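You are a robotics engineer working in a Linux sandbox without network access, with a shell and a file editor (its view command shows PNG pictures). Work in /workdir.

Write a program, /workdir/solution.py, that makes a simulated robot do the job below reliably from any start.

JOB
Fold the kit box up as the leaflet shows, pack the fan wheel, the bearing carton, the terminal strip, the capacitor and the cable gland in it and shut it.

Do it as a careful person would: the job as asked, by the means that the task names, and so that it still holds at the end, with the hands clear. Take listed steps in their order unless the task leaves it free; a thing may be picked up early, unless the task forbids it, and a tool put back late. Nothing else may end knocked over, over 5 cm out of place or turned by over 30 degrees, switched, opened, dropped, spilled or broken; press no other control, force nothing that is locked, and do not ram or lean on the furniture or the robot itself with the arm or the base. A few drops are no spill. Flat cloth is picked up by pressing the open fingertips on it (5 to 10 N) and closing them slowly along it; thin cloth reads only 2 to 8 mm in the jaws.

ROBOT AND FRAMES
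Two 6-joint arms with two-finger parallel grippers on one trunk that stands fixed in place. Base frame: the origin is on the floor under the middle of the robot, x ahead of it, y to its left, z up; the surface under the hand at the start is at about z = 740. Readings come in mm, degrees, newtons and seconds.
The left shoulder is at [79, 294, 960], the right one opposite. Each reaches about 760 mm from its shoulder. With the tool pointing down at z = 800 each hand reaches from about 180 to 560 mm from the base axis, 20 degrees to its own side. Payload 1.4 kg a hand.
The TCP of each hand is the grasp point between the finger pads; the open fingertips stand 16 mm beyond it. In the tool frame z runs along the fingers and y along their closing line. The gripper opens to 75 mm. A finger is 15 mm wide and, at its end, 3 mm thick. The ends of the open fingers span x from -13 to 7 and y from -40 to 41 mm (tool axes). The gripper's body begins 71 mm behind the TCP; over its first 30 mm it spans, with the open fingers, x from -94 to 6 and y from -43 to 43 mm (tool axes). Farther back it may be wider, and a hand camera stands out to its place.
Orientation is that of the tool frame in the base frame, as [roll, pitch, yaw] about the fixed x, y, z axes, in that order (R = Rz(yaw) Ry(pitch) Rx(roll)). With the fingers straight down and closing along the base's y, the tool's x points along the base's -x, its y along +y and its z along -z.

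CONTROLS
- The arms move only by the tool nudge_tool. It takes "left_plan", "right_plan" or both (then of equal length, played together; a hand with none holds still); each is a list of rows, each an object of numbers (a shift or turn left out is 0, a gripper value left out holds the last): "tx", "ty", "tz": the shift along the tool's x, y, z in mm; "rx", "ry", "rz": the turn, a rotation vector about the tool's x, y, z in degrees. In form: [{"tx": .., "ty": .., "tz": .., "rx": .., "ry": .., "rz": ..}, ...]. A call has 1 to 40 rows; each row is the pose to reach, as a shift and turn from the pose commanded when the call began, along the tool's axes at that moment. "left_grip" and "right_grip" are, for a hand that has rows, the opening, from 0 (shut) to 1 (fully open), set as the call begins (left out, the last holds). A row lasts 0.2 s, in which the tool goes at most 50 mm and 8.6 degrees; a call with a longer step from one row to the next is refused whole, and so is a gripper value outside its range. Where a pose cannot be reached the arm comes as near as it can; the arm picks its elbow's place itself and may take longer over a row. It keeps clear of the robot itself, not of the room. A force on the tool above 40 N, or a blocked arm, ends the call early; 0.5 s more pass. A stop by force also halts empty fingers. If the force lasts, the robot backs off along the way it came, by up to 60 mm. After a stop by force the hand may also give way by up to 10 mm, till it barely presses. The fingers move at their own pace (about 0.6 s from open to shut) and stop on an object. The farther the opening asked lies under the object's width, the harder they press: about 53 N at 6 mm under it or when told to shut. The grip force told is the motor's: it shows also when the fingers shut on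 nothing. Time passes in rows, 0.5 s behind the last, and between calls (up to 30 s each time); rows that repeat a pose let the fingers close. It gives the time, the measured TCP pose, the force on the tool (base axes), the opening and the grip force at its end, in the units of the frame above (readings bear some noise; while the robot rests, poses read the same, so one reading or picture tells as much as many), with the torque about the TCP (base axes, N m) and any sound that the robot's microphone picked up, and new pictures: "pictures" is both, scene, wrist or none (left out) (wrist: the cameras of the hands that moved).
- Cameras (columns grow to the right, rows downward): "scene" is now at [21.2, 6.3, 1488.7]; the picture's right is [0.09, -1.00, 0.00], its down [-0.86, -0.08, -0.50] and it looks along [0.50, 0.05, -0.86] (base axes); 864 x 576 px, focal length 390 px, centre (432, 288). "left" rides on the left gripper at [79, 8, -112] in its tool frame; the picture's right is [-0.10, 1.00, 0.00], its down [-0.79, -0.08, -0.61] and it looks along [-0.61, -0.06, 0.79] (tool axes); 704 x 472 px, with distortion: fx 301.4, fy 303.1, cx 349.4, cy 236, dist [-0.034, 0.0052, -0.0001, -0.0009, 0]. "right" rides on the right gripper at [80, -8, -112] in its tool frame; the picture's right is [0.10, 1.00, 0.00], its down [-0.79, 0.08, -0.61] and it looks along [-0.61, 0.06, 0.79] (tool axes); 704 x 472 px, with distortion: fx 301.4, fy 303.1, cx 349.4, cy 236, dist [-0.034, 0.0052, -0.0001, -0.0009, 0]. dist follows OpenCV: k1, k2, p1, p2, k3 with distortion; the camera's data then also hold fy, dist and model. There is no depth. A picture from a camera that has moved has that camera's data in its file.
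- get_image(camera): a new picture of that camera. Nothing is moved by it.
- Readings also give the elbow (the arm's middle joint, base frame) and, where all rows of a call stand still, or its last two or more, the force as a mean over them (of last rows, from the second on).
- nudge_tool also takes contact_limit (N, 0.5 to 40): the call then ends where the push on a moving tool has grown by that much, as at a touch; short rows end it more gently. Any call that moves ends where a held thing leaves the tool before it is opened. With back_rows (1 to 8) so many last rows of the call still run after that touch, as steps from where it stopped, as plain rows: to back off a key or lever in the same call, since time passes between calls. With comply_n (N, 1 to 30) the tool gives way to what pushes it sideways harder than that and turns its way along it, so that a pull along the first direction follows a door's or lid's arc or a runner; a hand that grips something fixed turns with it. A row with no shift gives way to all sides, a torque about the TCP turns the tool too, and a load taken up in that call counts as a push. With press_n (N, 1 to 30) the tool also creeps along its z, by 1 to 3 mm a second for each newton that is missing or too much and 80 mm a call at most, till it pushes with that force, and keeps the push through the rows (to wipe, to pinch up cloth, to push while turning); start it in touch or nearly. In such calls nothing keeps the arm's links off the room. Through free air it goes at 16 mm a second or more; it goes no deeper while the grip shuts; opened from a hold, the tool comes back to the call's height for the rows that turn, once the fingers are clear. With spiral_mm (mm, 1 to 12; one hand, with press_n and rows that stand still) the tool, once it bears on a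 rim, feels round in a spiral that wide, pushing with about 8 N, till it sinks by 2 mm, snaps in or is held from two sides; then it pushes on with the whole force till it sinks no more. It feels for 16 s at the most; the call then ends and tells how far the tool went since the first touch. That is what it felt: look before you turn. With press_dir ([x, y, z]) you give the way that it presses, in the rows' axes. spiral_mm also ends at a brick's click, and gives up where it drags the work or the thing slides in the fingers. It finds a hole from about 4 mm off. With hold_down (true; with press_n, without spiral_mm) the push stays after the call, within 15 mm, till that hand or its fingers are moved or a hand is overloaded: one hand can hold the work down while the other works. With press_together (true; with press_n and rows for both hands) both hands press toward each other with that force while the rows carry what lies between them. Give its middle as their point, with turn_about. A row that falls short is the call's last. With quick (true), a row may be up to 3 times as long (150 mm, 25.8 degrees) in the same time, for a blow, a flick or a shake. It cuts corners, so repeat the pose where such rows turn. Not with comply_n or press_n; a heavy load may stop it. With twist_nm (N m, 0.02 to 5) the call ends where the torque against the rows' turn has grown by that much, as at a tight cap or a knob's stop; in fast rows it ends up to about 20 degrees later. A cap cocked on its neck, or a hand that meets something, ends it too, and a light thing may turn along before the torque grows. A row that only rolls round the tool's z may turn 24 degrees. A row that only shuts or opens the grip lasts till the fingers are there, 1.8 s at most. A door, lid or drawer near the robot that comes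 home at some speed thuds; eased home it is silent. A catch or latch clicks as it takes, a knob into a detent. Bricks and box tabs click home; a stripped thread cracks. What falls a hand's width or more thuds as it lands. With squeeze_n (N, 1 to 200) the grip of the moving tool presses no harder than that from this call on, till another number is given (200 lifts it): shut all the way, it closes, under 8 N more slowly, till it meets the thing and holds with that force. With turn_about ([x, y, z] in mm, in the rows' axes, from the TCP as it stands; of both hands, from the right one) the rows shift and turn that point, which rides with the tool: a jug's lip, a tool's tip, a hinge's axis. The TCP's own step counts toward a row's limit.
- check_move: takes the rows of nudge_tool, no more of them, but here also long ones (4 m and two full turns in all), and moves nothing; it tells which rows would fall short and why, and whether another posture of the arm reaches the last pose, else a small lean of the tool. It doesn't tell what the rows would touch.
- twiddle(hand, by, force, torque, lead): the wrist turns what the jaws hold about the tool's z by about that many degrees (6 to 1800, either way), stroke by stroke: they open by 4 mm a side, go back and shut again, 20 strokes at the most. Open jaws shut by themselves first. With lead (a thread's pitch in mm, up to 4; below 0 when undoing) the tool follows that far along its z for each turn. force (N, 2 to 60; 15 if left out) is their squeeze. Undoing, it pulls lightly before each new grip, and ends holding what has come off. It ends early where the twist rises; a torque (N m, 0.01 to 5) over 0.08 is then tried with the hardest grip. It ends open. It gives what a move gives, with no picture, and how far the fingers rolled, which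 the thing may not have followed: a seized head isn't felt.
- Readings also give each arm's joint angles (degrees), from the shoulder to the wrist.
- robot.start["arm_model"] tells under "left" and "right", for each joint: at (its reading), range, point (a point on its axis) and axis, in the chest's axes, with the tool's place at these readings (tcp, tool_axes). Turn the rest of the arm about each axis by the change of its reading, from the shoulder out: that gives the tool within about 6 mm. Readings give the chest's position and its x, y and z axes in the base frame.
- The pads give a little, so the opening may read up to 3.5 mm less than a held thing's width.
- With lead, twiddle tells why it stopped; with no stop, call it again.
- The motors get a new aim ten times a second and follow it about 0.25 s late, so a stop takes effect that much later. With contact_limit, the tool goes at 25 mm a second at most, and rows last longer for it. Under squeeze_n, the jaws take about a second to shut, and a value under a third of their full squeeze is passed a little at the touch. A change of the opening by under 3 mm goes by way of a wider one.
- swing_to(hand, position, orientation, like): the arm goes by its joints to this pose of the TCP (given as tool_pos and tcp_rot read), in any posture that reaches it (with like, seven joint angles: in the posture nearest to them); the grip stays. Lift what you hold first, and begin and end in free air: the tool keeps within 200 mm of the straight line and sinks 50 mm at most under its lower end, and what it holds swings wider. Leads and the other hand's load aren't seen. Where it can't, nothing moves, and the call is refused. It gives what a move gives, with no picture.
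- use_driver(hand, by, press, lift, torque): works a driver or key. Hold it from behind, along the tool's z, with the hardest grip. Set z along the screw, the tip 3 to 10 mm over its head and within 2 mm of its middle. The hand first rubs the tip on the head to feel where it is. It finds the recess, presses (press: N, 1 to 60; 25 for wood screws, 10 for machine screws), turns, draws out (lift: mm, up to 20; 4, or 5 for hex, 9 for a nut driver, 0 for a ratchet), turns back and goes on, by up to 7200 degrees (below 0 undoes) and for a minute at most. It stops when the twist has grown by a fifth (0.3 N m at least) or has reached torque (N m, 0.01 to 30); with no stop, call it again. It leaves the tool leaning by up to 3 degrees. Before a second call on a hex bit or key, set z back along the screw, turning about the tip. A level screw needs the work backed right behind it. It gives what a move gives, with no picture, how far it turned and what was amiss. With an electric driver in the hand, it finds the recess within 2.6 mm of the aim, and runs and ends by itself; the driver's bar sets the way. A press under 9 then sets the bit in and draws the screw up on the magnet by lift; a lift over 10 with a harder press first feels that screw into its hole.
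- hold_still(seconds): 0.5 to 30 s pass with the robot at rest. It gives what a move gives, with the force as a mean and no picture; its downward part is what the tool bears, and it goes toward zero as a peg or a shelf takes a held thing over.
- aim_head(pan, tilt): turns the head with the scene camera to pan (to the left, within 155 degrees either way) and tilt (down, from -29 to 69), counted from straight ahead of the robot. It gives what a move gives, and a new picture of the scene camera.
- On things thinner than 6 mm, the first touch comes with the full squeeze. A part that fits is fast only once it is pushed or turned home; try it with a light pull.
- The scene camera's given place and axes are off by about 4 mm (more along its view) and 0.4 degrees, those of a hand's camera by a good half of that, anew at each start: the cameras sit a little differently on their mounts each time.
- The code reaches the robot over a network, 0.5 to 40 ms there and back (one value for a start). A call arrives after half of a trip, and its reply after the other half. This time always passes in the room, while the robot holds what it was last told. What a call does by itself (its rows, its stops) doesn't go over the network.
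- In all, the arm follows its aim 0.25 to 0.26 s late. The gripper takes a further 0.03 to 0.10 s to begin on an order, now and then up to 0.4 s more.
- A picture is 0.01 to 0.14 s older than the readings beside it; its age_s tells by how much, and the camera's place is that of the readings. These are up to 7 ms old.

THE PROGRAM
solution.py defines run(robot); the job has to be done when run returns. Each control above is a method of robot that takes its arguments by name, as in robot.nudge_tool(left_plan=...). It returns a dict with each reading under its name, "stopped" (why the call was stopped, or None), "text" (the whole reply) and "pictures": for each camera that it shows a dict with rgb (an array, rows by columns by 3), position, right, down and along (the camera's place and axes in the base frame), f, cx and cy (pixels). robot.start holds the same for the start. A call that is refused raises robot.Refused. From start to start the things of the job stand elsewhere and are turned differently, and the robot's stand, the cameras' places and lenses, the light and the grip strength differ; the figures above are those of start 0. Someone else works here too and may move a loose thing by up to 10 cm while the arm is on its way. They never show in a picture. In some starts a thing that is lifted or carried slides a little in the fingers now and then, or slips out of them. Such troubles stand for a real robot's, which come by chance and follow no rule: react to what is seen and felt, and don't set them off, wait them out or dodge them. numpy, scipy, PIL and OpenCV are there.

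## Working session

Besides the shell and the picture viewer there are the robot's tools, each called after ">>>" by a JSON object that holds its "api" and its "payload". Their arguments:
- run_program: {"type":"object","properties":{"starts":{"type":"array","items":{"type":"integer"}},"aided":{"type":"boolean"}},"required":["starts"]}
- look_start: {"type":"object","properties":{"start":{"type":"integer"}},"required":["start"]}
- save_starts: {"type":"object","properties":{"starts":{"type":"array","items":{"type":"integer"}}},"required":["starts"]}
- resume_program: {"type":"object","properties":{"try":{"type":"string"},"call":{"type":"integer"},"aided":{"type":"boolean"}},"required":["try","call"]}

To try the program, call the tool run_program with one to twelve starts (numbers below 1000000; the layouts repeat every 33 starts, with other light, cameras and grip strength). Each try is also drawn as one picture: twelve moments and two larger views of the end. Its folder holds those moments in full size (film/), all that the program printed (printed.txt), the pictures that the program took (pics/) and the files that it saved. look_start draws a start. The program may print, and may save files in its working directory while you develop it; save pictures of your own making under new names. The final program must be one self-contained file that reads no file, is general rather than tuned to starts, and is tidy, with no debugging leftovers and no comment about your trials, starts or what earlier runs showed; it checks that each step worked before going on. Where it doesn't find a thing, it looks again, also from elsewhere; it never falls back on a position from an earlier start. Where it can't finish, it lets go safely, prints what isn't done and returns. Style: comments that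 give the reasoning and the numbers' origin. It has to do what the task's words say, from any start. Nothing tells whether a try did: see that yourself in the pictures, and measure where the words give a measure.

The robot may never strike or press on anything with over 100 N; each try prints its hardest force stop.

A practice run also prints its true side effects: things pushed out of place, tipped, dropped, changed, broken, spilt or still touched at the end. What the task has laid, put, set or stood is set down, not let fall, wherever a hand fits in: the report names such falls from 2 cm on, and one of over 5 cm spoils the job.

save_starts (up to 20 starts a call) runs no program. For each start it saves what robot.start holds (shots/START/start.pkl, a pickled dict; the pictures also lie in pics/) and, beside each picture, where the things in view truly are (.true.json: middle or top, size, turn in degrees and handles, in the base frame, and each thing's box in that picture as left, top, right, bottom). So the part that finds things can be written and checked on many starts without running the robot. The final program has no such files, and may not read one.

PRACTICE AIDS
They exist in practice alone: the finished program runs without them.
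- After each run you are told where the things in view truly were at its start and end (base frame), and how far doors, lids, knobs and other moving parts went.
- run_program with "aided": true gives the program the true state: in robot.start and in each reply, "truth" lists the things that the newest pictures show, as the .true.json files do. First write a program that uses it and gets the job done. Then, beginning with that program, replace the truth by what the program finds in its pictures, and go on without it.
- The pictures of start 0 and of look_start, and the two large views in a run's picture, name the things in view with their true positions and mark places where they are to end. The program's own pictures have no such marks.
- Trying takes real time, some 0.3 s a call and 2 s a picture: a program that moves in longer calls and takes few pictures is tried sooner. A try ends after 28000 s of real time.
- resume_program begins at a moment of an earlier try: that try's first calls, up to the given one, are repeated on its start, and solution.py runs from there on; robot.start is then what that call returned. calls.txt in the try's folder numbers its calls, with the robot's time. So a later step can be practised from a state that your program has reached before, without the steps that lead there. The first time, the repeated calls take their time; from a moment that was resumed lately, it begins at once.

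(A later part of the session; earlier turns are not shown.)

```bash
cd /workdir; cat src/a_geom.py src/b_box.py src/c_view.py
```

```text
"""Fold the kit box as the leaflet shows, pack the five parts and shut the lid.

Units are mm, degrees and newtons.  The box frame has its origin on the table under the middle of
the box's floor; u points to the lid, v to the left of that, z up.
"""
from contextlib import suppress

import cv2
import numpy as np
from scipy.ndimage import binary_fill_holes, map_coordinates
from scipy.optimize import least_squares
from scipy.spatial.transform import Rotation
from scipy.stats.qmc import Halton

TABLE_Z = 740.0
HANDS = ("left", "right")
SIDE = {"left": 1, "right": -1}
OTHER = {"left": "right", "right": "left"}
U, V, UP = np.eye(3)


class Trouble(Exception):
    """A step did not work, and trying it again did not help."""


# ---------------------------------------------------------------------------------- geometry

def sin(angle):
    return np.sin(np.radians(angle))


def cos(angle):
    return np.cos(np.radians(angle))


def bearing(x, y):
    return np.degrees(np.arctan2(y, x))


def wrap(angle):
    return (angle + 180) % 360 - 180


def unit(vector):
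    return np.asarray(vector, float) / (np.linalg.norm(vector) + 1e-9)


def rotation(vector):
    """Matrix of a rotation vector in degrees."""
    return cv2.Rodrigues(np.radians(np.asarray(vector, float)))[0]


def turn_of(matrix):
    """Rotation vector in degrees of a matrix or a pose."""
    return np.degrees(cv2.Rodrigues(matrix[:3, :3].copy())[0].ravel())


def pose(matrix=np.eye(3), place=(0, 0, 0)):
    result = np.eye(4)
    result[:3, :3], result[:3, 3] = matrix, place
    return result


def small_pose(six):
    """Pose from a shift and a rotation vector."""
    return pose(rotation(six[3:]), six[:3])


def six_of(frame):
    return np.r_[frame[:3, 3], turn_of(frame)]


def inverse(frame):
    return pose(frame[:3, :3].T, -frame[:3, :3].T @ frame[:3, 3])


def apply(frame, points):
    return np.asarray(points, float) @ frame[:3, :3].T + frame[:3, 3]


def about(point, vector):
    """Rotation about an axis through a point."""
    matrix = rotation(vector)
    return pose(matrix, point - matrix @ np.asarray(point, float))


def shifted(frame, shift):
    return pose(frame[:3, :3], frame[:3, 3] + shift)


def between(start, end, share):
    turn = rotation(share * turn_of(inverse(start) @ end))
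    return pose(start[:3, :3] @ turn, start[:3, 3] + share * (end - start)[:3, 3])


def on_table(x, y, heading):
    return pose(rotation(heading * UP), [x, y, TABLE_Z])


# ---------------------------------------------------------------------------------- the box

CARD = 3.0                                  # the card's thickness; the creases lie halfway up
BACK, SIDEWAYS = 66.5, 111.5                # the creases round the floor, in u and v
WALL, LID = 45.2, 122.9                     # from crease to crease


class Panel:
    """One stiff piece of the flat blank: its crease, its cut edges and the piece it hangs on."""

    def __init__(self, parent, crease, cuts, corners=()):
        self.parent = parent
        points = np.array([*crease, *corners, *(p for line in cuts for p in line)], float)
        self.outline = cv2.convexHull(points.astype("float32"))[:, 0].astype(float)
        middle = self.outline.mean(0)
        self.normals = np.array([self.outward(a, b, middle)[:2] for a, b in
                                 zip(self.outline, np.roll(self.outline, -1, 0))])
        self.reach = (self.normals * self.outline).sum(1)
        self.pivot = np.r_[points[0], CARD / 2]
        self.axis = np.cross(UP, self.outward(points[0], points[1], middle))
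        # Marks to look for, 5 mm apart: place, direction out of the panel, cut edge or crease.
        self.marks = []
        for line in cuts + [crease] * (parent is not None):
            for a, b in zip(np.array(line, float), np.array(line[1:], float)):
                count = int(np.linalg.norm(b - a) / 5)
                for share in (np.arange(count) + 0.5) / max(count, 1):
                    self.marks.append([*(a + share * (b - a)), CARD / 2,
                                       *self.outward(a, b, middle), line is not crease])

    @staticmethod
    def outward(a, b, middle):
        normal = unit([b[1] - a[1], a[0] - b[0], 0])
        return normal * np.sign(normal[:2] @ (a - middle))


def blank_panels():
    """The blank as measured in pictures of it lying flat, parents first."""
    def across(u, v):
        return [(u, -v), (u, v)]

    def ends(*line):
        return [list(line), [(u, -v) for u, v in line]]

    tabbed = [(-118.5, 108.8), (-162.2, 106.5), (-162.2, 79), (-165.3, 77), (-165.3, 47),
              (-162.2, 45), (-162.2, 0)]
    panels = {
        "floor": Panel(None, across(BACK, SIDEWAYS), [], across(-BACK, SIDEWAYS)),
        "front wall": Panel("floor", across(-BACK, 111.5), ends((-BACK, 111.5), (-111.6, 111.5))),
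        "wall top": Panel("front wall", across(-111.6, 108), [], across(-118.5, 108)),
        "inner wall": Panel("wall top", across(-118.5, 108.8), ends(*tabbed)),
        "back wall": Panel("floor", across(BACK, 111.5), ends((BACK, 111.5), (111.7, 111.5))),
        "lid": Panel("back wall", across(111.7, 107), [], across(234.6, 107)),
        "flap": Panel("lid", across(234.6, 102.5),
                      ends((234.6, 102.5), (271.3, 90.4), (271.3, 0))),
    }
    for hand, s in SIDE.items():
        side = hand + " side"
        panels[side] = Panel("floor", [(-63.2, s * SIDEWAYS), (63.2, s * SIDEWAYS)],
                             [[(-63.2, s * 156.5), (63.2, s * 156.5)]])
        for name, root, corner, end in ((" front ear", -63.2, -104, -123.5),
                                        (" back ear", 63.2, 97, 115)):
            cut = [(root, s * 115), (end, s * 115), (end, s * 145), (corner, s * 155),
                   (root, s * 155)]
            panels[hand + name] = Panel(side, [cut[0], cut[-1]], [cut])
        cut = [(u, s * v) for u, v in ((117, 107), (121, 120), (135, 133), (157, 145), (214, 145),
                                       (227.3, 107))]
        panels[hand + " wing"] = Panel("lid", [cut[0], cut[-1]], [cut])
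    return panels


PANELS = blank_panels()
CREASES = list(PANELS)[1:]
MARKS = np.array([mark for panel in PANELS.values() for mark in panel.marks])
OWNER = np.array([i for i, panel in enumerate(PANELS.values()) for _ in panel.marks])


class Box:
    """Where the box stands (x, y, heading of u) and how far each crease is folded."""

    KEYS = ["x", "y", "heading"] + CREASES

    def __init__(self, values=None):
        self.values = {**dict.fromkeys(self.KEYS, 0.0), **(values or {})}

    def __getitem__(self, key):
        return self.values[key]

    def but(self, changes):
        return Box({**self.values, **changes})

    def at(self, x, y, heading):
        return self.but({"x": x, "y": y, "heading": heading})

    @property
    def frame(self):
        return on_table(self["x"], self["y"], self["heading"])

    def panel_frames(self):
        """For each panel, what takes it from the flat blank to its place in the base frame."""
        frames = {"floor": self.frame}
        for name in CREASES:
            panel = PANELS[name]
            frames[name] = frames[panel.parent] @ about(panel.pivot, panel.axis * self[name])
        return np.array(list(frames.values()))

    def outlines(self):
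        return [apply(frame, np.c_[panel.outline, np.full(len(panel.outline), CARD / 2)])
                for frame, panel in zip(self.panel_frames(), PANELS.values())]

    def edge_points(self):
        frames = self.panel_frames()[OWNER]
        return np.einsum("nij,nj->ni", frames[:, :3, :3], MARKS[:, :3]) + frames[:, :3, 3]


# ---------------------------------------------------------------------------------- pictures

MAP_CELL = 2.0                              # mm to a cell of the table's map
MAP_X, MAP_Y = np.meshgrid(np.arange(60, 900, MAP_CELL), np.arange(-700, 700, MAP_CELL),
                           indexing="ij")
MAP_ORIGIN = np.array([MAP_X[0, 0], MAP_Y[0, 0]])


def camera_pose(picture):
    axes = np.c_[picture["right"], picture["down"], picture["along"]]
    return pose(Rotation.from_matrix(axes).as_matrix(), picture["position"])


def cell_of(xy):
    return (np.asarray(xy)[..., :2] - MAP_ORIGIN) / MAP_CELL


def paint(polygons, shape=MAP_X.shape):
    """Mask of polygons whose corners are given as (row, column)."""
    mask = np.zeros(shape, "uint8")
    for polygon in polygons:
        hull = cv2.convexHull(np.round(polygon[:, ::-1] * 16).astype("int32"))
        cv2.fillConvexPoly(mask, hull, 1, shift=4)
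    return mask


def grown(mask, cells):
    size = 2 * int(abs(cells)) + 1
    disc = cv2.getStructuringElement(cv2.MORPH_ELLIPSE, (size, size))
    return (cv2.dilate if cells > 0 else cv2.erode)(mask.astype("uint8"), disc) > 0


class View:
    """A picture with the pose of its camera.

    Colours are kept as logarithms and counted from the table's own colour, which takes out the
    camera's brightness and cast: `light` is the brightness, `warm` is red over blue (about 0.5
    on card, in light or shade).
    """

    def __init__(self, picture, camera):
        self.picture, self.camera = picture, camera
        smooth = cv2.GaussianBlur(picture["rgb"].astype("float32"), (0, 0), 0.6)
        colour = np.log(smooth + 6)
        self.colour = colour - self.table_colour(colour)
        self.light = self.colour.mean(2)
        self.warm = self.colour[..., 0] - self.colour[..., 2]
        self.black = grown(grown((self.light < -0.55) & (self.warm < 0.3), -1), 2)

    def table_colour(self, colour):
        """The commonest colour on the work area among those that are neither dark nor brown."""
        seen = self.mapped(colour)[(abs(MAP_X - 480) < 230) & (abs(MAP_Y) < 500)][::7]
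        seen = seen[np.isfinite(seen[:, 0])]
        if len(seen) < 200:
            seen = colour[::5, ::5].reshape(-1, 3)
        seen = seen[seen.mean(1) > np.percentile(seen.mean(1), 75) - 0.5]
        warm = seen[:, 0] - seen[:, 2]
        return np.median(seen[warm < np.percentile(warm, 10) + 0.2], 0)

    def project(self, points, camera=None):
        """Pixels (column, row) of points of the base frame."""
        local = apply(inverse(self.camera if camera is None else camera), points)
        x, y = np.moveaxis(local[..., :2] / np.maximum(local[..., 2:], 1e-3), -1, 0)
        if "dist" in self.picture:
            k1, k2, p1, p2, _ = self.picture["dist"]
            r2 = np.minimum(x * x + y * y, 4)
            radial = 1 + k1 * r2 + k2 * r2 * r2
            x, y = (x * radial + 2 * p1 * x * y + p2 * (r2 + 2 * x * x),
                    y * radial + p1 * (r2 + 2 * y * y) + 2 * p2 * x * y)
        lens = self.picture
        return np.stack([lens["f"] * x + lens["cx"] - 0.5,
                         lens.get("fy", lens["f"]) * y + lens["cy"] - 0.5], -1)

    def mapped(self, image, height=0):
        """An image laid on the table's map, or on a plane above it; NaN outside the picture."""
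        points = np.stack([MAP_X, MAP_Y, np.full(MAP_X.shape, TABLE_Z + height)], -1)
        pixels = np.clip(self.project(points), -99, 9999).astype("float32")
        return cv2.remap(image.astype("float32"), pixels, None, cv2.INTER_LINEAR,
                         borderValue=(np.nan,) * 4)

    def shadow(self, points, height=0):
        """The map's cells that points in the air hide from the camera."""
        eye = self.camera[:3, 3]
        return cell_of(eye + (points - eye) * (eye[2] - TABLE_Z - height) / (eye[2] - points[:, 2:]))

    def sample(self, image, pixels, outside=np.nan):
        return map_coordinates(image, [pixels[..., 1], pixels[..., 0]], order=1, cval=outside)


def hit_distances(frames, eye, targets):
    """Share of the way from the eye to each target at which each panel is met (inf: missed)."""
    shares = np.full((len(frames), len(targets)), np.inf)
    for i, (frame, panel) in enumerate(zip(frames, PANELS.values())):
        start, rays = apply(inverse(frame), eye), (targets - eye) @ frame[:3, :3]
        share = (CARD / 2 - start[2]) / (rays[:, 2] + 1e-9)
        points = start[:2] + share[:, None] * rays[:, :2]
        inside = (points @ panel.normals.T <= panel.reach).all(1) & (share > 0)
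        shares[i, inside] = share[inside]
    return shares


class Edges:
    """The marks of a box that a camera should see, and the step of colour expected at each."""

    def __init__(self, box, view):
        self.view = view
        frames, eye = box.panel_frames(), view.camera[:3, 3]
        faces = frames[:, :3, 2] * np.sign(((eye - frames[:, :3, 3] - CARD / 2 * frames[:, :3, 2])
                                            * frames[:, :3, 2]).sum(1))[:, None]
        turns, cut = frames[OWNER, :3, :3], MARKS[:, 6] > 0
        points = np.einsum("nij,nj->ni", turns, MARKS[:, :3]) + frames[OWNER, :3, 3]
        outward = np.einsum("nij,nj->ni", turns, MARKS[:, 3:6])
        along = np.cross(outward, turns[:, :, 2])
        across = np.cross(along, points - eye)
        across *= (np.sign((across * outward).sum(1)) / np.linalg.norm(across, axis=1))[:, None]
        # A cut edge shows the face that lies farther out, a crease the face towards the camera.
        face = np.sign((np.where(cut[:, None], across, faces[OWNER]) * turns[:, :, 2]).sum(1))
        blockers = hit_distances(frames, eye, points)
        beyond = hit_distances(frames, eye, points + 4 * across)
        blockers[OWNER, np.arange(len(OWNER))] = beyond[OWNER, np.arange(len(OWNER))] = np.inf
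        distance = np.linalg.norm(points - eye, axis=1)
        # Light comes mainly from above: an upright face is about 0.6 as bright as a flat one.
        shade = np.log(0.6 + 0.4 * np.maximum(faces[:, 2], -0.5))
        free = np.isinf(beyond.min(0))
        step = np.where(free, 0.5, shade[OWNER] - shade[beyond.argmin(0)])
        points = points + turns[:, :, 2] * (face * CARD / 2)[:, None]
        pixels = view.project(points)
        height, width = view.light.shape
        keep = ((blockers.min(0) > 1 - 2 / distance) & (abs(step) > 0.15)
                & (abs(pixels - [width / 2, height / 2]) < [width / 2 - 4, height / 2 - 4]).all(1))
        tangent = (view.project(points + along) - pixels)[keep]
        self.normal = tangent[:, ::-1] * [1, -1] / np.linalg.norm(tangent, axis=1)[:, None]
        self.normal *= np.sign((self.normal * (view.project(points + across)
                                               - pixels)[keep]).sum(1))[:, None]
        self.flat = (MARKS[:, :3] + UP * (face * CARD / 2)[:, None])[keep]
        self.owner, self.pixels = OWNER[keep], pixels[keep]
        self.free, self.step = free[keep], step[keep]

    def points(self, box):
        frames = box.panel_frames()[self.owner]
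        return np.einsum("nij,nj->ni", frames[:, :3, :3], self.flat) + frames[:, :3, 3]

    def response(self, reach):
        """Seen step over expected step, every half pixel across each mark; NaN where hidden."""
        offsets = np.arange(-reach - 1.5, reach + 1.6, 0.5)
        line = self.pixels[:, None] + offsets[:, None] * self.normal[:, None]
        profile = np.where(self.free[:, None], self.view.sample(self.view.warm, line),
                           self.view.sample(self.view.light, line))
        profile[self.view.sample(self.view.black, line, True)] = np.nan
        return offsets[3:-3], (profile[:, :-6] - profile[:, 6:]) / self.step[:, None]

    def agreement(self):
        """For each mark: 1 where the edge is there, 0 where it is not, NaN where hidden."""
        return np.clip(self.response(0.5)[1].max(1) / 0.7, 0, 1)

    def score(self):
        return np.nansum(abs(self.step) * (self.agreement() - 0.5))

    def targets(self, reach):
        """The pixel of the best edge near each mark, and a weight for it."""
        offsets, response = self.response(reach)
        response = np.nan_to_num(response)
        best = (response * (1 - 0.4 * (offsets / reach) ** 2))[:, 1:-1].argmax(1) + 1
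        before, peak, after = (response[np.arange(len(best)), best + i] for i in (-1, 0, 1))
        fine = np.clip(0.25 * (before - after) / np.minimum(before - 2 * peak + after, -1e-6), -1, 1)
        weight = (peak > 0.35) * np.where(self.free, 1.0, 0.4)
        return self.pixels + (offsets[best] + fine)[:, None] * self.normal, weight


def settle(misses, spread, weight, tolerance):
    """Robust least squares; returns the parameters and their information matrix."""
    values, prior = np.zeros(len(spread)), np.diag(1 / np.square(spread))
    start = misses(values)
    slopes = np.array([(misses(0.01 * step) - start) / 0.01 for step in np.eye(len(spread))]).T
    for _ in range(6):
        trust = weight / (1 + ((start + slopes @ values) / tolerance) ** 2)
        information = slopes.T @ (slopes * trust[:, None])
        values = -np.linalg.solve(information + prior, slopes.T @ (trust * start))
    return values, information


def refine_box(box, view, keys, reaches=(6, 4, 3, 2)):
    """Moves the named values of the box till its edges lie on those of the picture."""
    for reach in reaches:
        edges = Edges(box, view)
        targets, weight = edges.targets(reach)

        def changed(values, box=box):
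            return box.but({key: box[key] + value for key, value in zip(keys, values)})

        def misses(values):
            return ((view.project(edges.points(changed(values))) - targets) * edges.normal).sum(1)

        box = changed(settle(misses, np.full(len(keys), 4.0), weight, reach / 4)[0])
    return box


def refine_camera(box, view, reaches):
    """Moves the view's camera till the known box fits; returns the fit's information matrix."""
    for reach in reaches:
        edges = Edges(box, view)
        (targets, weight), points = edges.targets(reach), edges.points(box)

        def misses(values):
            pixels = view.project(points, view.camera @ small_pose(values))
            return ((pixels - targets) * edges.normal).sum(1)

        values, information = settle(misses, [10, 10, 10, 3, 3, 3], weight, reach / 5)
        view.camera = view.camera @ small_pose(values)
    return information


def match_outline(box, view, turns):
    """Finds the place and heading at which the box's outline best covers the card in view."""
    card = np.nan_to_num(view.mapped(np.where(view.black, 0, np.clip(view.warm / 0.25 - 1, -1, 1))))
    card = cv2.resize(card, None, fx=0.5, fy=0.5, interpolation=cv2.INTER_AREA)
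    margin, best = 80, (-np.inf, box)               # 80 double cells hold the whole blank
    card = np.pad(card, margin)
    for turn in turns:
        turned = box.but({"heading": box["heading"] + turn})
        middle = cell_of([box["x"], box["y"]])
        mask = paint([(view.shadow(outline) - middle) / 2 + margin for outline in turned.outlines()],
                     (2 * margin + 1,) * 2)
        fit = cv2.matchTemplate(card, (mask - 0.5 * (grown(mask, 3) - mask)).astype("float32"),
                                cv2.TM_CCORR)
        if fit.max() > best[0]:
            x, y = MAP_ORIGIN + MAP_CELL * (2 * np.array(np.unravel_index(fit.argmax(), fit.shape))
                                            + 0.5)
            best = fit.max(), turned.but({"x": x, "y": y})
    return best[1]


def scan_creases(box, view, ranges):
    """Tries all combinations of the given angles and keeps the one that fits best."""
    grid = np.stack(np.meshgrid(*ranges.values()), -1).reshape(-1, len(ranges))
    return max([box] + [box.but(dict(zip(ranges, angles))) for angles in grid],
               key=lambda guess: Edges(guess, view).score())
```

```bash
cd /workdir; cat src/d_arm.py src/e_calib.py
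```

```text
# ---------------------------------------------------------------------------------- the arms

FINGERTIPS = pose(place=(0, 0, 16))         # the program's tool frame, seen from the TCP
JAW = 75.0
JOINTS = [0, 1, 3, 4, 5, 6]                 # the third of the seven readings never moves
STIFFNESS = np.array([80, 80, 80, 10, 10, 10.0])    # N m / rad, from presses on the table
ELBOW_UP = np.array([20, 20, 90, 70, 90, 0.0])      # where the search for joint angles begins


class Aim:
    """Where the fingertips are to be, and the force and torque (N mm) they are to exert there."""

    def __init__(self, frame, force=(0, 0, 0), torque=(0, 0, 0)):
        self.frame, self.load = frame, np.array([force, torque], float)

    def moved(self, motion):
        return Aim(motion @ self.frame, *self.load @ motion[:3, :3].T)

    def pushing(self, force):
        return Aim(self.frame, force)

    def raised(self, height):
        return Aim(shifted(self.frame, height * UP))

    def at_height(self, height):
        return self.raised(height - self.frame[2, 3])

    def towards(self, other, share):
        return Aim(between(self.frame, other.frame, share),
                   *(self.load + share * (other.load - self.load)))


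def pointing(place, fingers, camera_side, force=(0, 0, 0), torque=(0, 0, 0)):
    """Aim with the fingers along one direction and the hand's camera towards another."""
    z = unit(fingers)
    x = unit(camera_side - z * (z @ camera_side))
    return Aim(pose(np.c_[x, np.cross(z, x), z], place), force, torque)


def clearance(aim, jaw, points):
    """The least distance from the hand at an aim to any of the points; below 0 within it."""
    inner = jaw / 2
    blocks = np.array([[(-13, inner, -25), (7, inner + 7, 0)],              # fingertip
                       [(-25, inner, -87), (7, inner + 16, -25)],           # finger
                       [(-94, 0, -220), (6, 43, -87)],                      # body
                       [(0, 0, -155), (100, 28, -108)]])                    # camera
    local = apply(inverse(aim.frame), points)
    local[:, 1] = abs(local[:, 1])
    outside = np.maximum(blocks[:, None, 0] - local, local - blocks[:, None, 1])
    return (np.linalg.norm(np.maximum(outside, 0), axis=2) + np.minimum(outside.max(2), 0)).min()


class Arm:
    """The robot's own model of an arm, and how the real arm differs from it.

    The errors are: six joint zeros, the sag of four joints under the hand's weight, the arm's
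    foot as the scene camera would place it, and the seat of the hand's camera.
    """

    USUAL = np.r_[np.zeros(6), 0.1, 0, 0.45, 0.45, 0, 0, 0, 0, -0.3, np.zeros(7)]
    SPREAD = np.r_[1, 1, 1, 2.5, 2.5, 2.5, 0.1, 0.1, 0.2, 0.2,
                   20, 20, 10, 0.3, 0.3, 0.8, 3, 3, 3, 0.3, 0.3, 0.3]

    def __init__(self, model, chest):
        self.zero, self.limits = np.array(model["at"])[JOINTS], np.array(model["range"])[JOINTS]
        self.points = np.array(model["point"])[JOINTS] + chest
        self.axes = np.array([unit(axis) for axis in np.array(model["axis"])[JOINTS]])
        self.twists = np.zeros((6, 4, 4))
        self.twists[:, :3, :3] = np.cross(np.eye(3), self.axes[:, None])
        self.twists[:, :3, 3] = np.cross(self.points, self.axes)
        axes = Rotation.from_matrix(np.transpose(model["tool_axes"])).as_matrix()
        self.tool = pose(axes, np.add(model["tcp"], chest)) @ FINGERTIPS
        self.errors = self.USUAL.copy()

    def forward(self, angles):
        """The fingertips' pose as the robot reckons it, and the joints' points and axes."""
        turn = (angles - self.zero)[:, None, None]
        links = np.eye(4) + sin(turn) * self.twists + (1 - cos(turn)) * self.twists @ self.twists
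        for i in range(1, 6):
            links[i] = links[i - 1] @ links[i]
        points = np.einsum("nij,nj->ni", links[:, :3, :3], self.points) + links[:, :3, 3]
        return links[5] @ self.tool, points, np.einsum("nij,nj->ni", links[:, :3, :3], self.axes)

    def true_pose(self, angles, errors=None):
        errors = self.errors if errors is None else errors
        frame, points, axes = self.forward(angles)
        weight_at = apply(frame, [0, 0, -106])
        lever = -np.cross(axes, weight_at - points)[1:5, 2] / 100
        bent = angles + errors[:6] + np.r_[0, errors[6:10] * lever, 0]
        foot = about([420, 0, TABLE_Z], errors[13:16])
        return shifted(foot, errors[10:13]) @ self.forward(bent)[0]

    def solve(self, goal, angles=ELBOW_UP, true=True):
        """Joint readings at which the fingertips are at the goal, and by how much they miss."""
        for _ in range(30):
            frame, points, axes = self.forward(angles)
            reached = self.true_pose(angles) if true else frame
            miss = np.r_[(goal - reached)[:3, 3], 3.5 * turn_of(goal @ inverse(reached))]
            if np.linalg.norm(miss) < 0.1:
                break
            slopes = np.c_[np.radians(np.cross(axes, frame[:3, 3] - points)), 3.5 * axes].T
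            step = np.linalg.solve(slopes.T @ slopes + 0.02 * np.eye(6), slopes.T @ miss)
            angles = np.clip(angles + step * min(1, 30 / abs(step).max()), *self.limits.T)
        return angles, np.linalg.norm(miss)

    def room(self, goal):
        """Degrees left to the nearest joint limit or the stretched elbow; below 0 out of reach."""
        angles, miss = self.solve(goal)
        if miss > 1:
            return -miss
        return min((angles - self.limits[:, 0]).min(), (self.limits[:, 1] - angles).min(),
                   angles[2] - 20)

    def yielding(self, angles, load):
        """How far each joint's command must lie ahead for the fingertips to exert a load."""
        frame, points, axes = self.forward(angles)
        torques = np.cross(axes, frame[:3, 3] - points) @ load[0] + axes @ load[1]
        return np.degrees(torques / 1000 / STIFFNESS)


class Hand:
    """One hand.  Its aims are given in the rig's work frame, which is mostly that of the box."""

    def __init__(self, rig, name, start):
        self.rig, self.name, self.side = rig, name, SIDE[name]
        self.arm = Arm(start["arm_model"][name], start["chest position"])
        self.mount = inverse(self.read_pose) @ camera_pose(start["pictures"][name])
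        self.resync()

    def reading(self, key):
        return self.rig.readings[f"{self.name}_{key}"]

    @property
    def other(self):
        return self.rig.hands[OTHER[self.name]]

    @property
    def jaw(self):
        return self.reading("grip_width")

    @property
    def read_pose(self):
        matrix = Rotation.from_euler("xyz", self.reading("tcp_rot"), degrees=True).as_matrix()
        return pose(matrix, self.reading("tool_pos")) @ FINGERTIPS

    @property
    def angles(self):
        """The joint readings, made finer with the pose reading."""
        return self.arm.solve(self.read_pose, np.array(self.reading("joint angles"))[JOINTS],
                              true=False)[0]

    @property
    def now(self):
        """Where the fingertips truly are, in the work frame."""
        return inverse(self.rig.frame) @ self.arm.true_pose(self.angles)

    @property
    def aim(self):
        return self.goal.moved(inverse(self.rig.frame))

    def camera(self, angles, errors=None):
        errors = self.arm.errors if errors is None else errors
        return self.arm.true_pose(angles, errors) @ small_pose(errors[16:]) @ self.mount

    def resync(self):
        """Takes the arm as it stands for what was commanded."""
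        self.posture, self.command = self.angles, self.read_pose
        self.goal = Aim(self.arm.true_pose(self.posture))

    def command_for(self, goal, posture):
        """The posture at a goal in the base frame, and the pose to command so as to rest there."""
        posture, miss = self.arm.solve(goal.frame, posture)
        if miss > 25:
            raise Trouble(f"the {self.name} hand cannot reach")
        ahead = posture + self.arm.yielding(posture, goal.load)
        return posture, self.arm.forward(np.clip(ahead, *(self.arm.limits + [1, -1]).T))[0]

    def go(self, *aims, **options):
        self.rig.move({self: aims}, **options)

    def swing(self, aim):
        """Goes to an aim by the joints, through free air."""
        goal = Aim(self.rig.frame @ aim.frame)
        posture, command = self.command_for(goal, ELBOW_UP)
        tcp = command @ inverse(FINGERTIPS)
        self.rig.call("swing_to", hand=self.name, position=tcp[:3, 3].tolist(),
                      orientation=Rotation.from_matrix(tcp[:3, :3]).as_euler("xyz", True).tolist(),
                      like=np.insert(posture, 2, 0).tolist())
        self.goal, self.posture, self.command = goal, posture, command

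    def eased(self, aim):
        """The aim, leaning towards the shoulder as far as the arm's reach demands."""
        place = aim.frame[:3, 3]
        for lean in range(0, 33, 4):
            leaning = about(place, lean * np.cross(UP, self.towards_shoulder(place))) @ aim.frame
            if self.arm.room(self.rig.frame @ leaning) > 2:
                return Aim(leaning, *aim.load)
        return aim

    def reach(self, aim, height, **options):
        """Swings to a height above an aim and comes straight down to it."""
        self.swing(self.eased(aim.at_height(height)))
        self.go(aim.pushing((0, 0, 0)), speed=150, **options)

    def rise(self, height=95):
        """Takes the load off and goes straight up."""
        start = Aim(self.aim.frame)
        self.go(start, speed=60, push=8)
        self.go(self.eased(start.at_height(height)), speed=150)

    def towards_shoulder(self, place):
        """The level direction from a point of the work frame to the arm's shoulder."""
        shoulder = apply(inverse(self.rig.frame), self.arm.points[0])
        return unit(np.r_[shoulder[:2] - place[:2], 0])

    @property
    def outward(self):
        """The axis of the work frame that points most nearly to this hand's own side."""
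        own = self.side * self.rig.frame[1, :3]
        return np.round(own / abs(own).max() * 0.5001)

    def park(self):
        """To its own side, out of the scene camera's way."""
        aim = pointing([300, 480 * self.side, 964], -UP, -U)
        if np.linalg.norm(self.goal.frame - aim.frame) > 1:
            self.swing(aim.moved(inverse(self.rig.frame)))

    def look(self):
        self.rig.call("nudge_tool", pictures="wrist", **{f"{self.name}_plan": [{}]})
        return View(self.rig.readings["pictures"][self.name], self.camera(self.angles))


class Rig:
    """The robot, its latest readings and its two hands."""

    def __init__(self, robot):
        self.robot, self.readings, self.frame = robot, dict(robot.start), np.eye(4)
        self.hands = {name: Hand(self, name, robot.start) for name in HANDS}
        self.left, self.right = self.hands.values()
        self.camera_error, self.clicks = np.eye(4), 0

    def call(self, control, **arguments):
        try:
            reply = getattr(self.robot, control)(**arguments)
        except self.robot.Refused as refusal:
            reply = {"stopped": f"{control} was refused: {refusal}"}
        self.readings.update(reply)
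        self.clicks += reply.get("text", "").count("click")
        reason = reply.get("stopped") or next((key for key in reply if "out of reach" in key), None)
        if reason:
            for hand in self.hands.values():
                if f"{hand.name}_plan" in arguments or arguments.get("hand") == hand.name:
                    hand.resync()
            raise Trouble(reason)

    def move(self, paths, speed=40, turn=5, push=3, grip=None, squeeze=None):
        """Takes the hands through their aims, in step with each other.

        A row goes as far as `speed` (mm/s) allows, turns by `turn` degrees and changes the force
        by `push` newtons at the most.  `grip` is an opening in mm for the first hand.
        """
        legs = max(map(len, paths.values()))
        paths = {hand: [hand.goal] + [aims[min(i, len(aims) - 1)].moved(self.frame)
                                      for i in range(legs)] for hand, aims in paths.items()}
        commands = {hand: [hand.command] for hand in paths}
        postures, ends = {hand: hand.posture for hand in paths}, {}
        for leg in range(legs):
            count = 1
            for a, b in (path[leg:leg + 2] for path in paths.values()):
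                count = max(count, np.linalg.norm((b.frame - a.frame)[:3, 3]) / (0.2 * speed),
                            np.linalg.norm(turn_of(inverse(a.frame) @ b.frame)) / turn,
                            np.linalg.norm((b.load - a.load) * [[1], [0.012]]) / push)
            for share in np.linspace(0, 1, int(np.ceil(count - 1e-6)) + 1)[1:]:
                for hand, path in paths.items():
                    postures[hand], ends[hand] = hand.command_for(
                        path[leg].towards(path[leg + 1], share), postures[hand])
                self.add_rows(commands, ends)
        options = {} if squeeze is None else {"squeeze_n": squeeze}
        if grip is not None:
            options[f"{next(iter(paths)).name}_grip"] = grip / JAW
        for first in range(1, len(next(iter(commands.values()))), 40):
            for hand, poses in commands.items():
                begin, poses = FINGERTIPS @ inverse(hand.command), poses[first:first + 40]
                options[f"{hand.name}_plan"] = [
                    dict(zip(("tx", "ty", "tz", "rx", "ry", "rz"),
                             six_of(begin @ frame @ inverse(FINGERTIPS)).tolist())) for frame in poses]
                hand.command, hand.posture, hand.goal = poses[-1], postures[hand], paths[hand][-1]
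            self.call("nudge_tool", **options)

    @staticmethod
    def add_rows(commands, ends):
        """Adds one row for each hand, or more where one would pass the robot's 50 mm or 8.6 degrees."""
        steps = [six_of(inverse(commands[hand][-1]) @ end) for hand, end in ends.items()]
        count = 1 + int(max(max(np.linalg.norm(s[:3]) / 46, np.linalg.norm(s[3:]) / 8.4)
                            for s in steps))
        for hand, end in ends.items():
            commands[hand] += [between(commands[hand][-1], end, (i + 1) / count) for i in range(count)]

    def wait(self, seconds):
        self.call("hold_still", seconds=seconds)

    def look(self):
        self.call("get_image", camera="scene")
        picture = self.readings["pictures"]["scene"]
        return View(picture, camera_pose(picture) @ self.camera_error)

# ---------------------------------------------------------------------------------- calibration
# The readings put a hand up to 15 mm and 5 degrees from where it is, too far for 3 mm card.  The
# flat blank is a target of known shape, so each hand takes pictures of it in a dozen postures.

def scene_camera_error(box, view):
    """The scene camera's error as far as the blank shows it, weighed against the given spread."""
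    given = view.camera
    information = refine_camera(box, view, (3, 2, 2))
    prior = np.diag(1 / np.square([4, 4, 6, 0.4, 0.4, 0.4]))
    return small_pose(np.linalg.solve(information + prior,
                                      information @ six_of(inverse(given) @ view.camera)))


def calibration_aims(hand, box, count=12):
    """Postures within easy reach, unlike each other, in which the hand's camera sees the blank."""
    marks = apply(box.frame, MARKS[MARKS[:, 6] > 0, :3])
    middle, candidates = apply(box.frame, [50, 0, 0]), []
    for share in Halton(6, scramble=False).random(350):
        lean = rotation(60 * share[0] * np.array([cos(360 * share[1]), sin(360 * share[1]), 0]))
        yaw = 300 * share[2] - 150
        place = [250 + 220 * share[3], middle[1] + hand.side * (380 * share[4] - 100),
                 TABLE_Z + 110 + 70 * share[5]]
        aim = pointing(place, lean @ -UP, lean @ [-cos(yaw), -sin(yaw), 0])
        camera, wrist = aim.frame @ hand.mount, apply(aim.frame, [0, 0, -216])
        seen = apply(inverse(camera), marks)
        seen = seen[seen[:, 2] > 0, :2] / seen[seen[:, 2] > 0, 2:]
        # The hand itself fills the picture's lower middle.
        seen = seen[(abs(seen) < [1.1, 0.72]).all(1) & ((seen[:, 1] < 0) | (abs(seen[:, 0]) > 0.75))]
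        if (len(seen) > 110 and np.linalg.eigvalsh(np.cov(seen.T))[0] > 0.025
                and 200 < wrist[0] < 480 and hand.side * wrist[1] > -100
                and camera[2, 3] > TABLE_Z + 130 and hand.arm.room(aim.frame) > 10):
            candidates.append((len(seen), hand.arm.solve(aim.frame)[0], aim))
    chosen = sorted(candidates, key=lambda c: c[0])[-1:]
    while len(chosen) < min(count, len(candidates)):
        chosen.append(max(candidates, key=lambda c: min(np.linalg.norm(
            (c[1] - other[1]) * [2, 2, 2, 1, 1, 0.6]) for other in chosen)))
    return [aim for _, _, aim in chosen]


def sight_blank(box, view, rough):
    """The camera's pose from one picture with its information matrix, or None if unsure."""
    if rough:
        seen = match_outline(box, view, np.arange(-9, 10, 3))
        view.camera = box.frame @ inverse(seen.frame) @ view.camera
    information = refine_camera(box, view, (20, 14, 9, 6, 4, 2, 2) if rough else (9, 6, 4, 2, 2))
    agreement = Edges(box, view).agreement()
    if np.isfinite(agreement).sum() > 60 and np.nanmean(agreement) > 0.7:
        return view.camera, information
    return None


def fingertip_pixels(hand, views):
    """Where the two open fingertips show; over many pictures the background averages out."""
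    grey = np.median([view.picture["rgb"].mean(2) for view in views], 0).astype("float32")
    # The corner of each finger that shows uppermost, fitted over many calibrations.
    corners = np.array([[7.0, side * (hand.jaw / 2 + 1.5), -1.7] for side in (-1, 1)])
    pixels = []
    for column, row in np.round(views[0].project(corners, hand.mount)).astype(int):
        patch = cv2.resize(grey[row - 25:row + 25, column - 25:column + 25], None, fx=4, fy=4,
                           interpolation=cv2.INTER_CUBIC)
        finger = patch < (np.percentile(patch, 5) + np.median(patch)) / 2
        top = min(finger.any(1).argmax(), len(finger) - 5)
        across = np.average(np.arange(200), weights=finger[top + 4] + 1e-9)
        pixels.append(np.array([across, top]) / 4 - 0.375 + [column - 25, row - 25])
    return corners, np.array(pixels)


def fit_arm(hand, sightings, tips=None):
    """Sets the arm's errors to those that explain the sightings; returns each one's miss."""
    slack = np.diag(np.square([0.7, 0.7, 0.7, 0.2, 0.2, 0.2]))      # play in the joints
    whitening = [np.linalg.cholesky(np.linalg.inv(slack + 3 * np.linalg.pinv(information))).T
                 for _, _, information in sightings]

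    def misses(errors):
        return np.array([white @ six_of(inverse(hand.camera(angles, errors)) @ camera)
                         for white, (angles, camera, _) in zip(whitening, sightings)])

    def all_misses(errors):
        each = misses(errors)
        each /= (1 + (each ** 2).sum(1, keepdims=True) / 40) ** 0.4      # tames a wrong sighting
        parts = [each.ravel(), (errors - Arm.USUAL) / Arm.SPREAD]
        if tips:
            view, corners, pixels = tips
            off = view.project(corners, small_pose(errors[16:]) @ hand.mount) - pixels
            parts.append(3 * np.arctan(off.ravel() / 2))
        return np.concatenate(parts)

    hand.arm.errors = least_squares(all_misses, hand.arm.errors, x_scale=Arm.SPREAD,
                                    max_nfev=8, ftol=1e-3).x
    return np.linalg.norm(misses(hand.arm.errors), axis=1)


def calibrate(hand, box):
    hand.rig.frame, hand.arm.errors = np.eye(4), Arm.USUAL.copy()
    shots, sightings = [], []
    for aim in calibration_aims(hand, box):
        try:
            hand.swing(aim)
        except Trouble:
            continue
        shots.append((hand.look(), hand.angles))
        sighting = sight_blank(box, shots[-1][0], rough=True)
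        if sighting:
            sightings.append((shots[-1][1], *sighting))
            if len(sightings) in (1, 3):            # an early guess guides the later pictures
                fit_arm(hand, sightings)
    if len(sightings) < 4:
        raise Trouble(f"the {hand.name} camera does not find the blank")
    views = [view for view, _ in shots]
    tips = views[0], *fingertip_pixels(hand, views)
    fit_arm(hand, sightings, tips)
    sightings = []
    for view, angles in shots:
        view.camera = hand.camera(angles)
        sighting = sight_blank(box, view, rough=False)
        if sighting:
            sightings.append((angles, *sighting))
    if len(sightings) < 6 or (fit_arm(hand, sightings, tips) < 6).sum() < 6:
        raise Trouble(f"the {hand.name} camera's pictures do not agree")
    hand.resync()
    hand.park()
```

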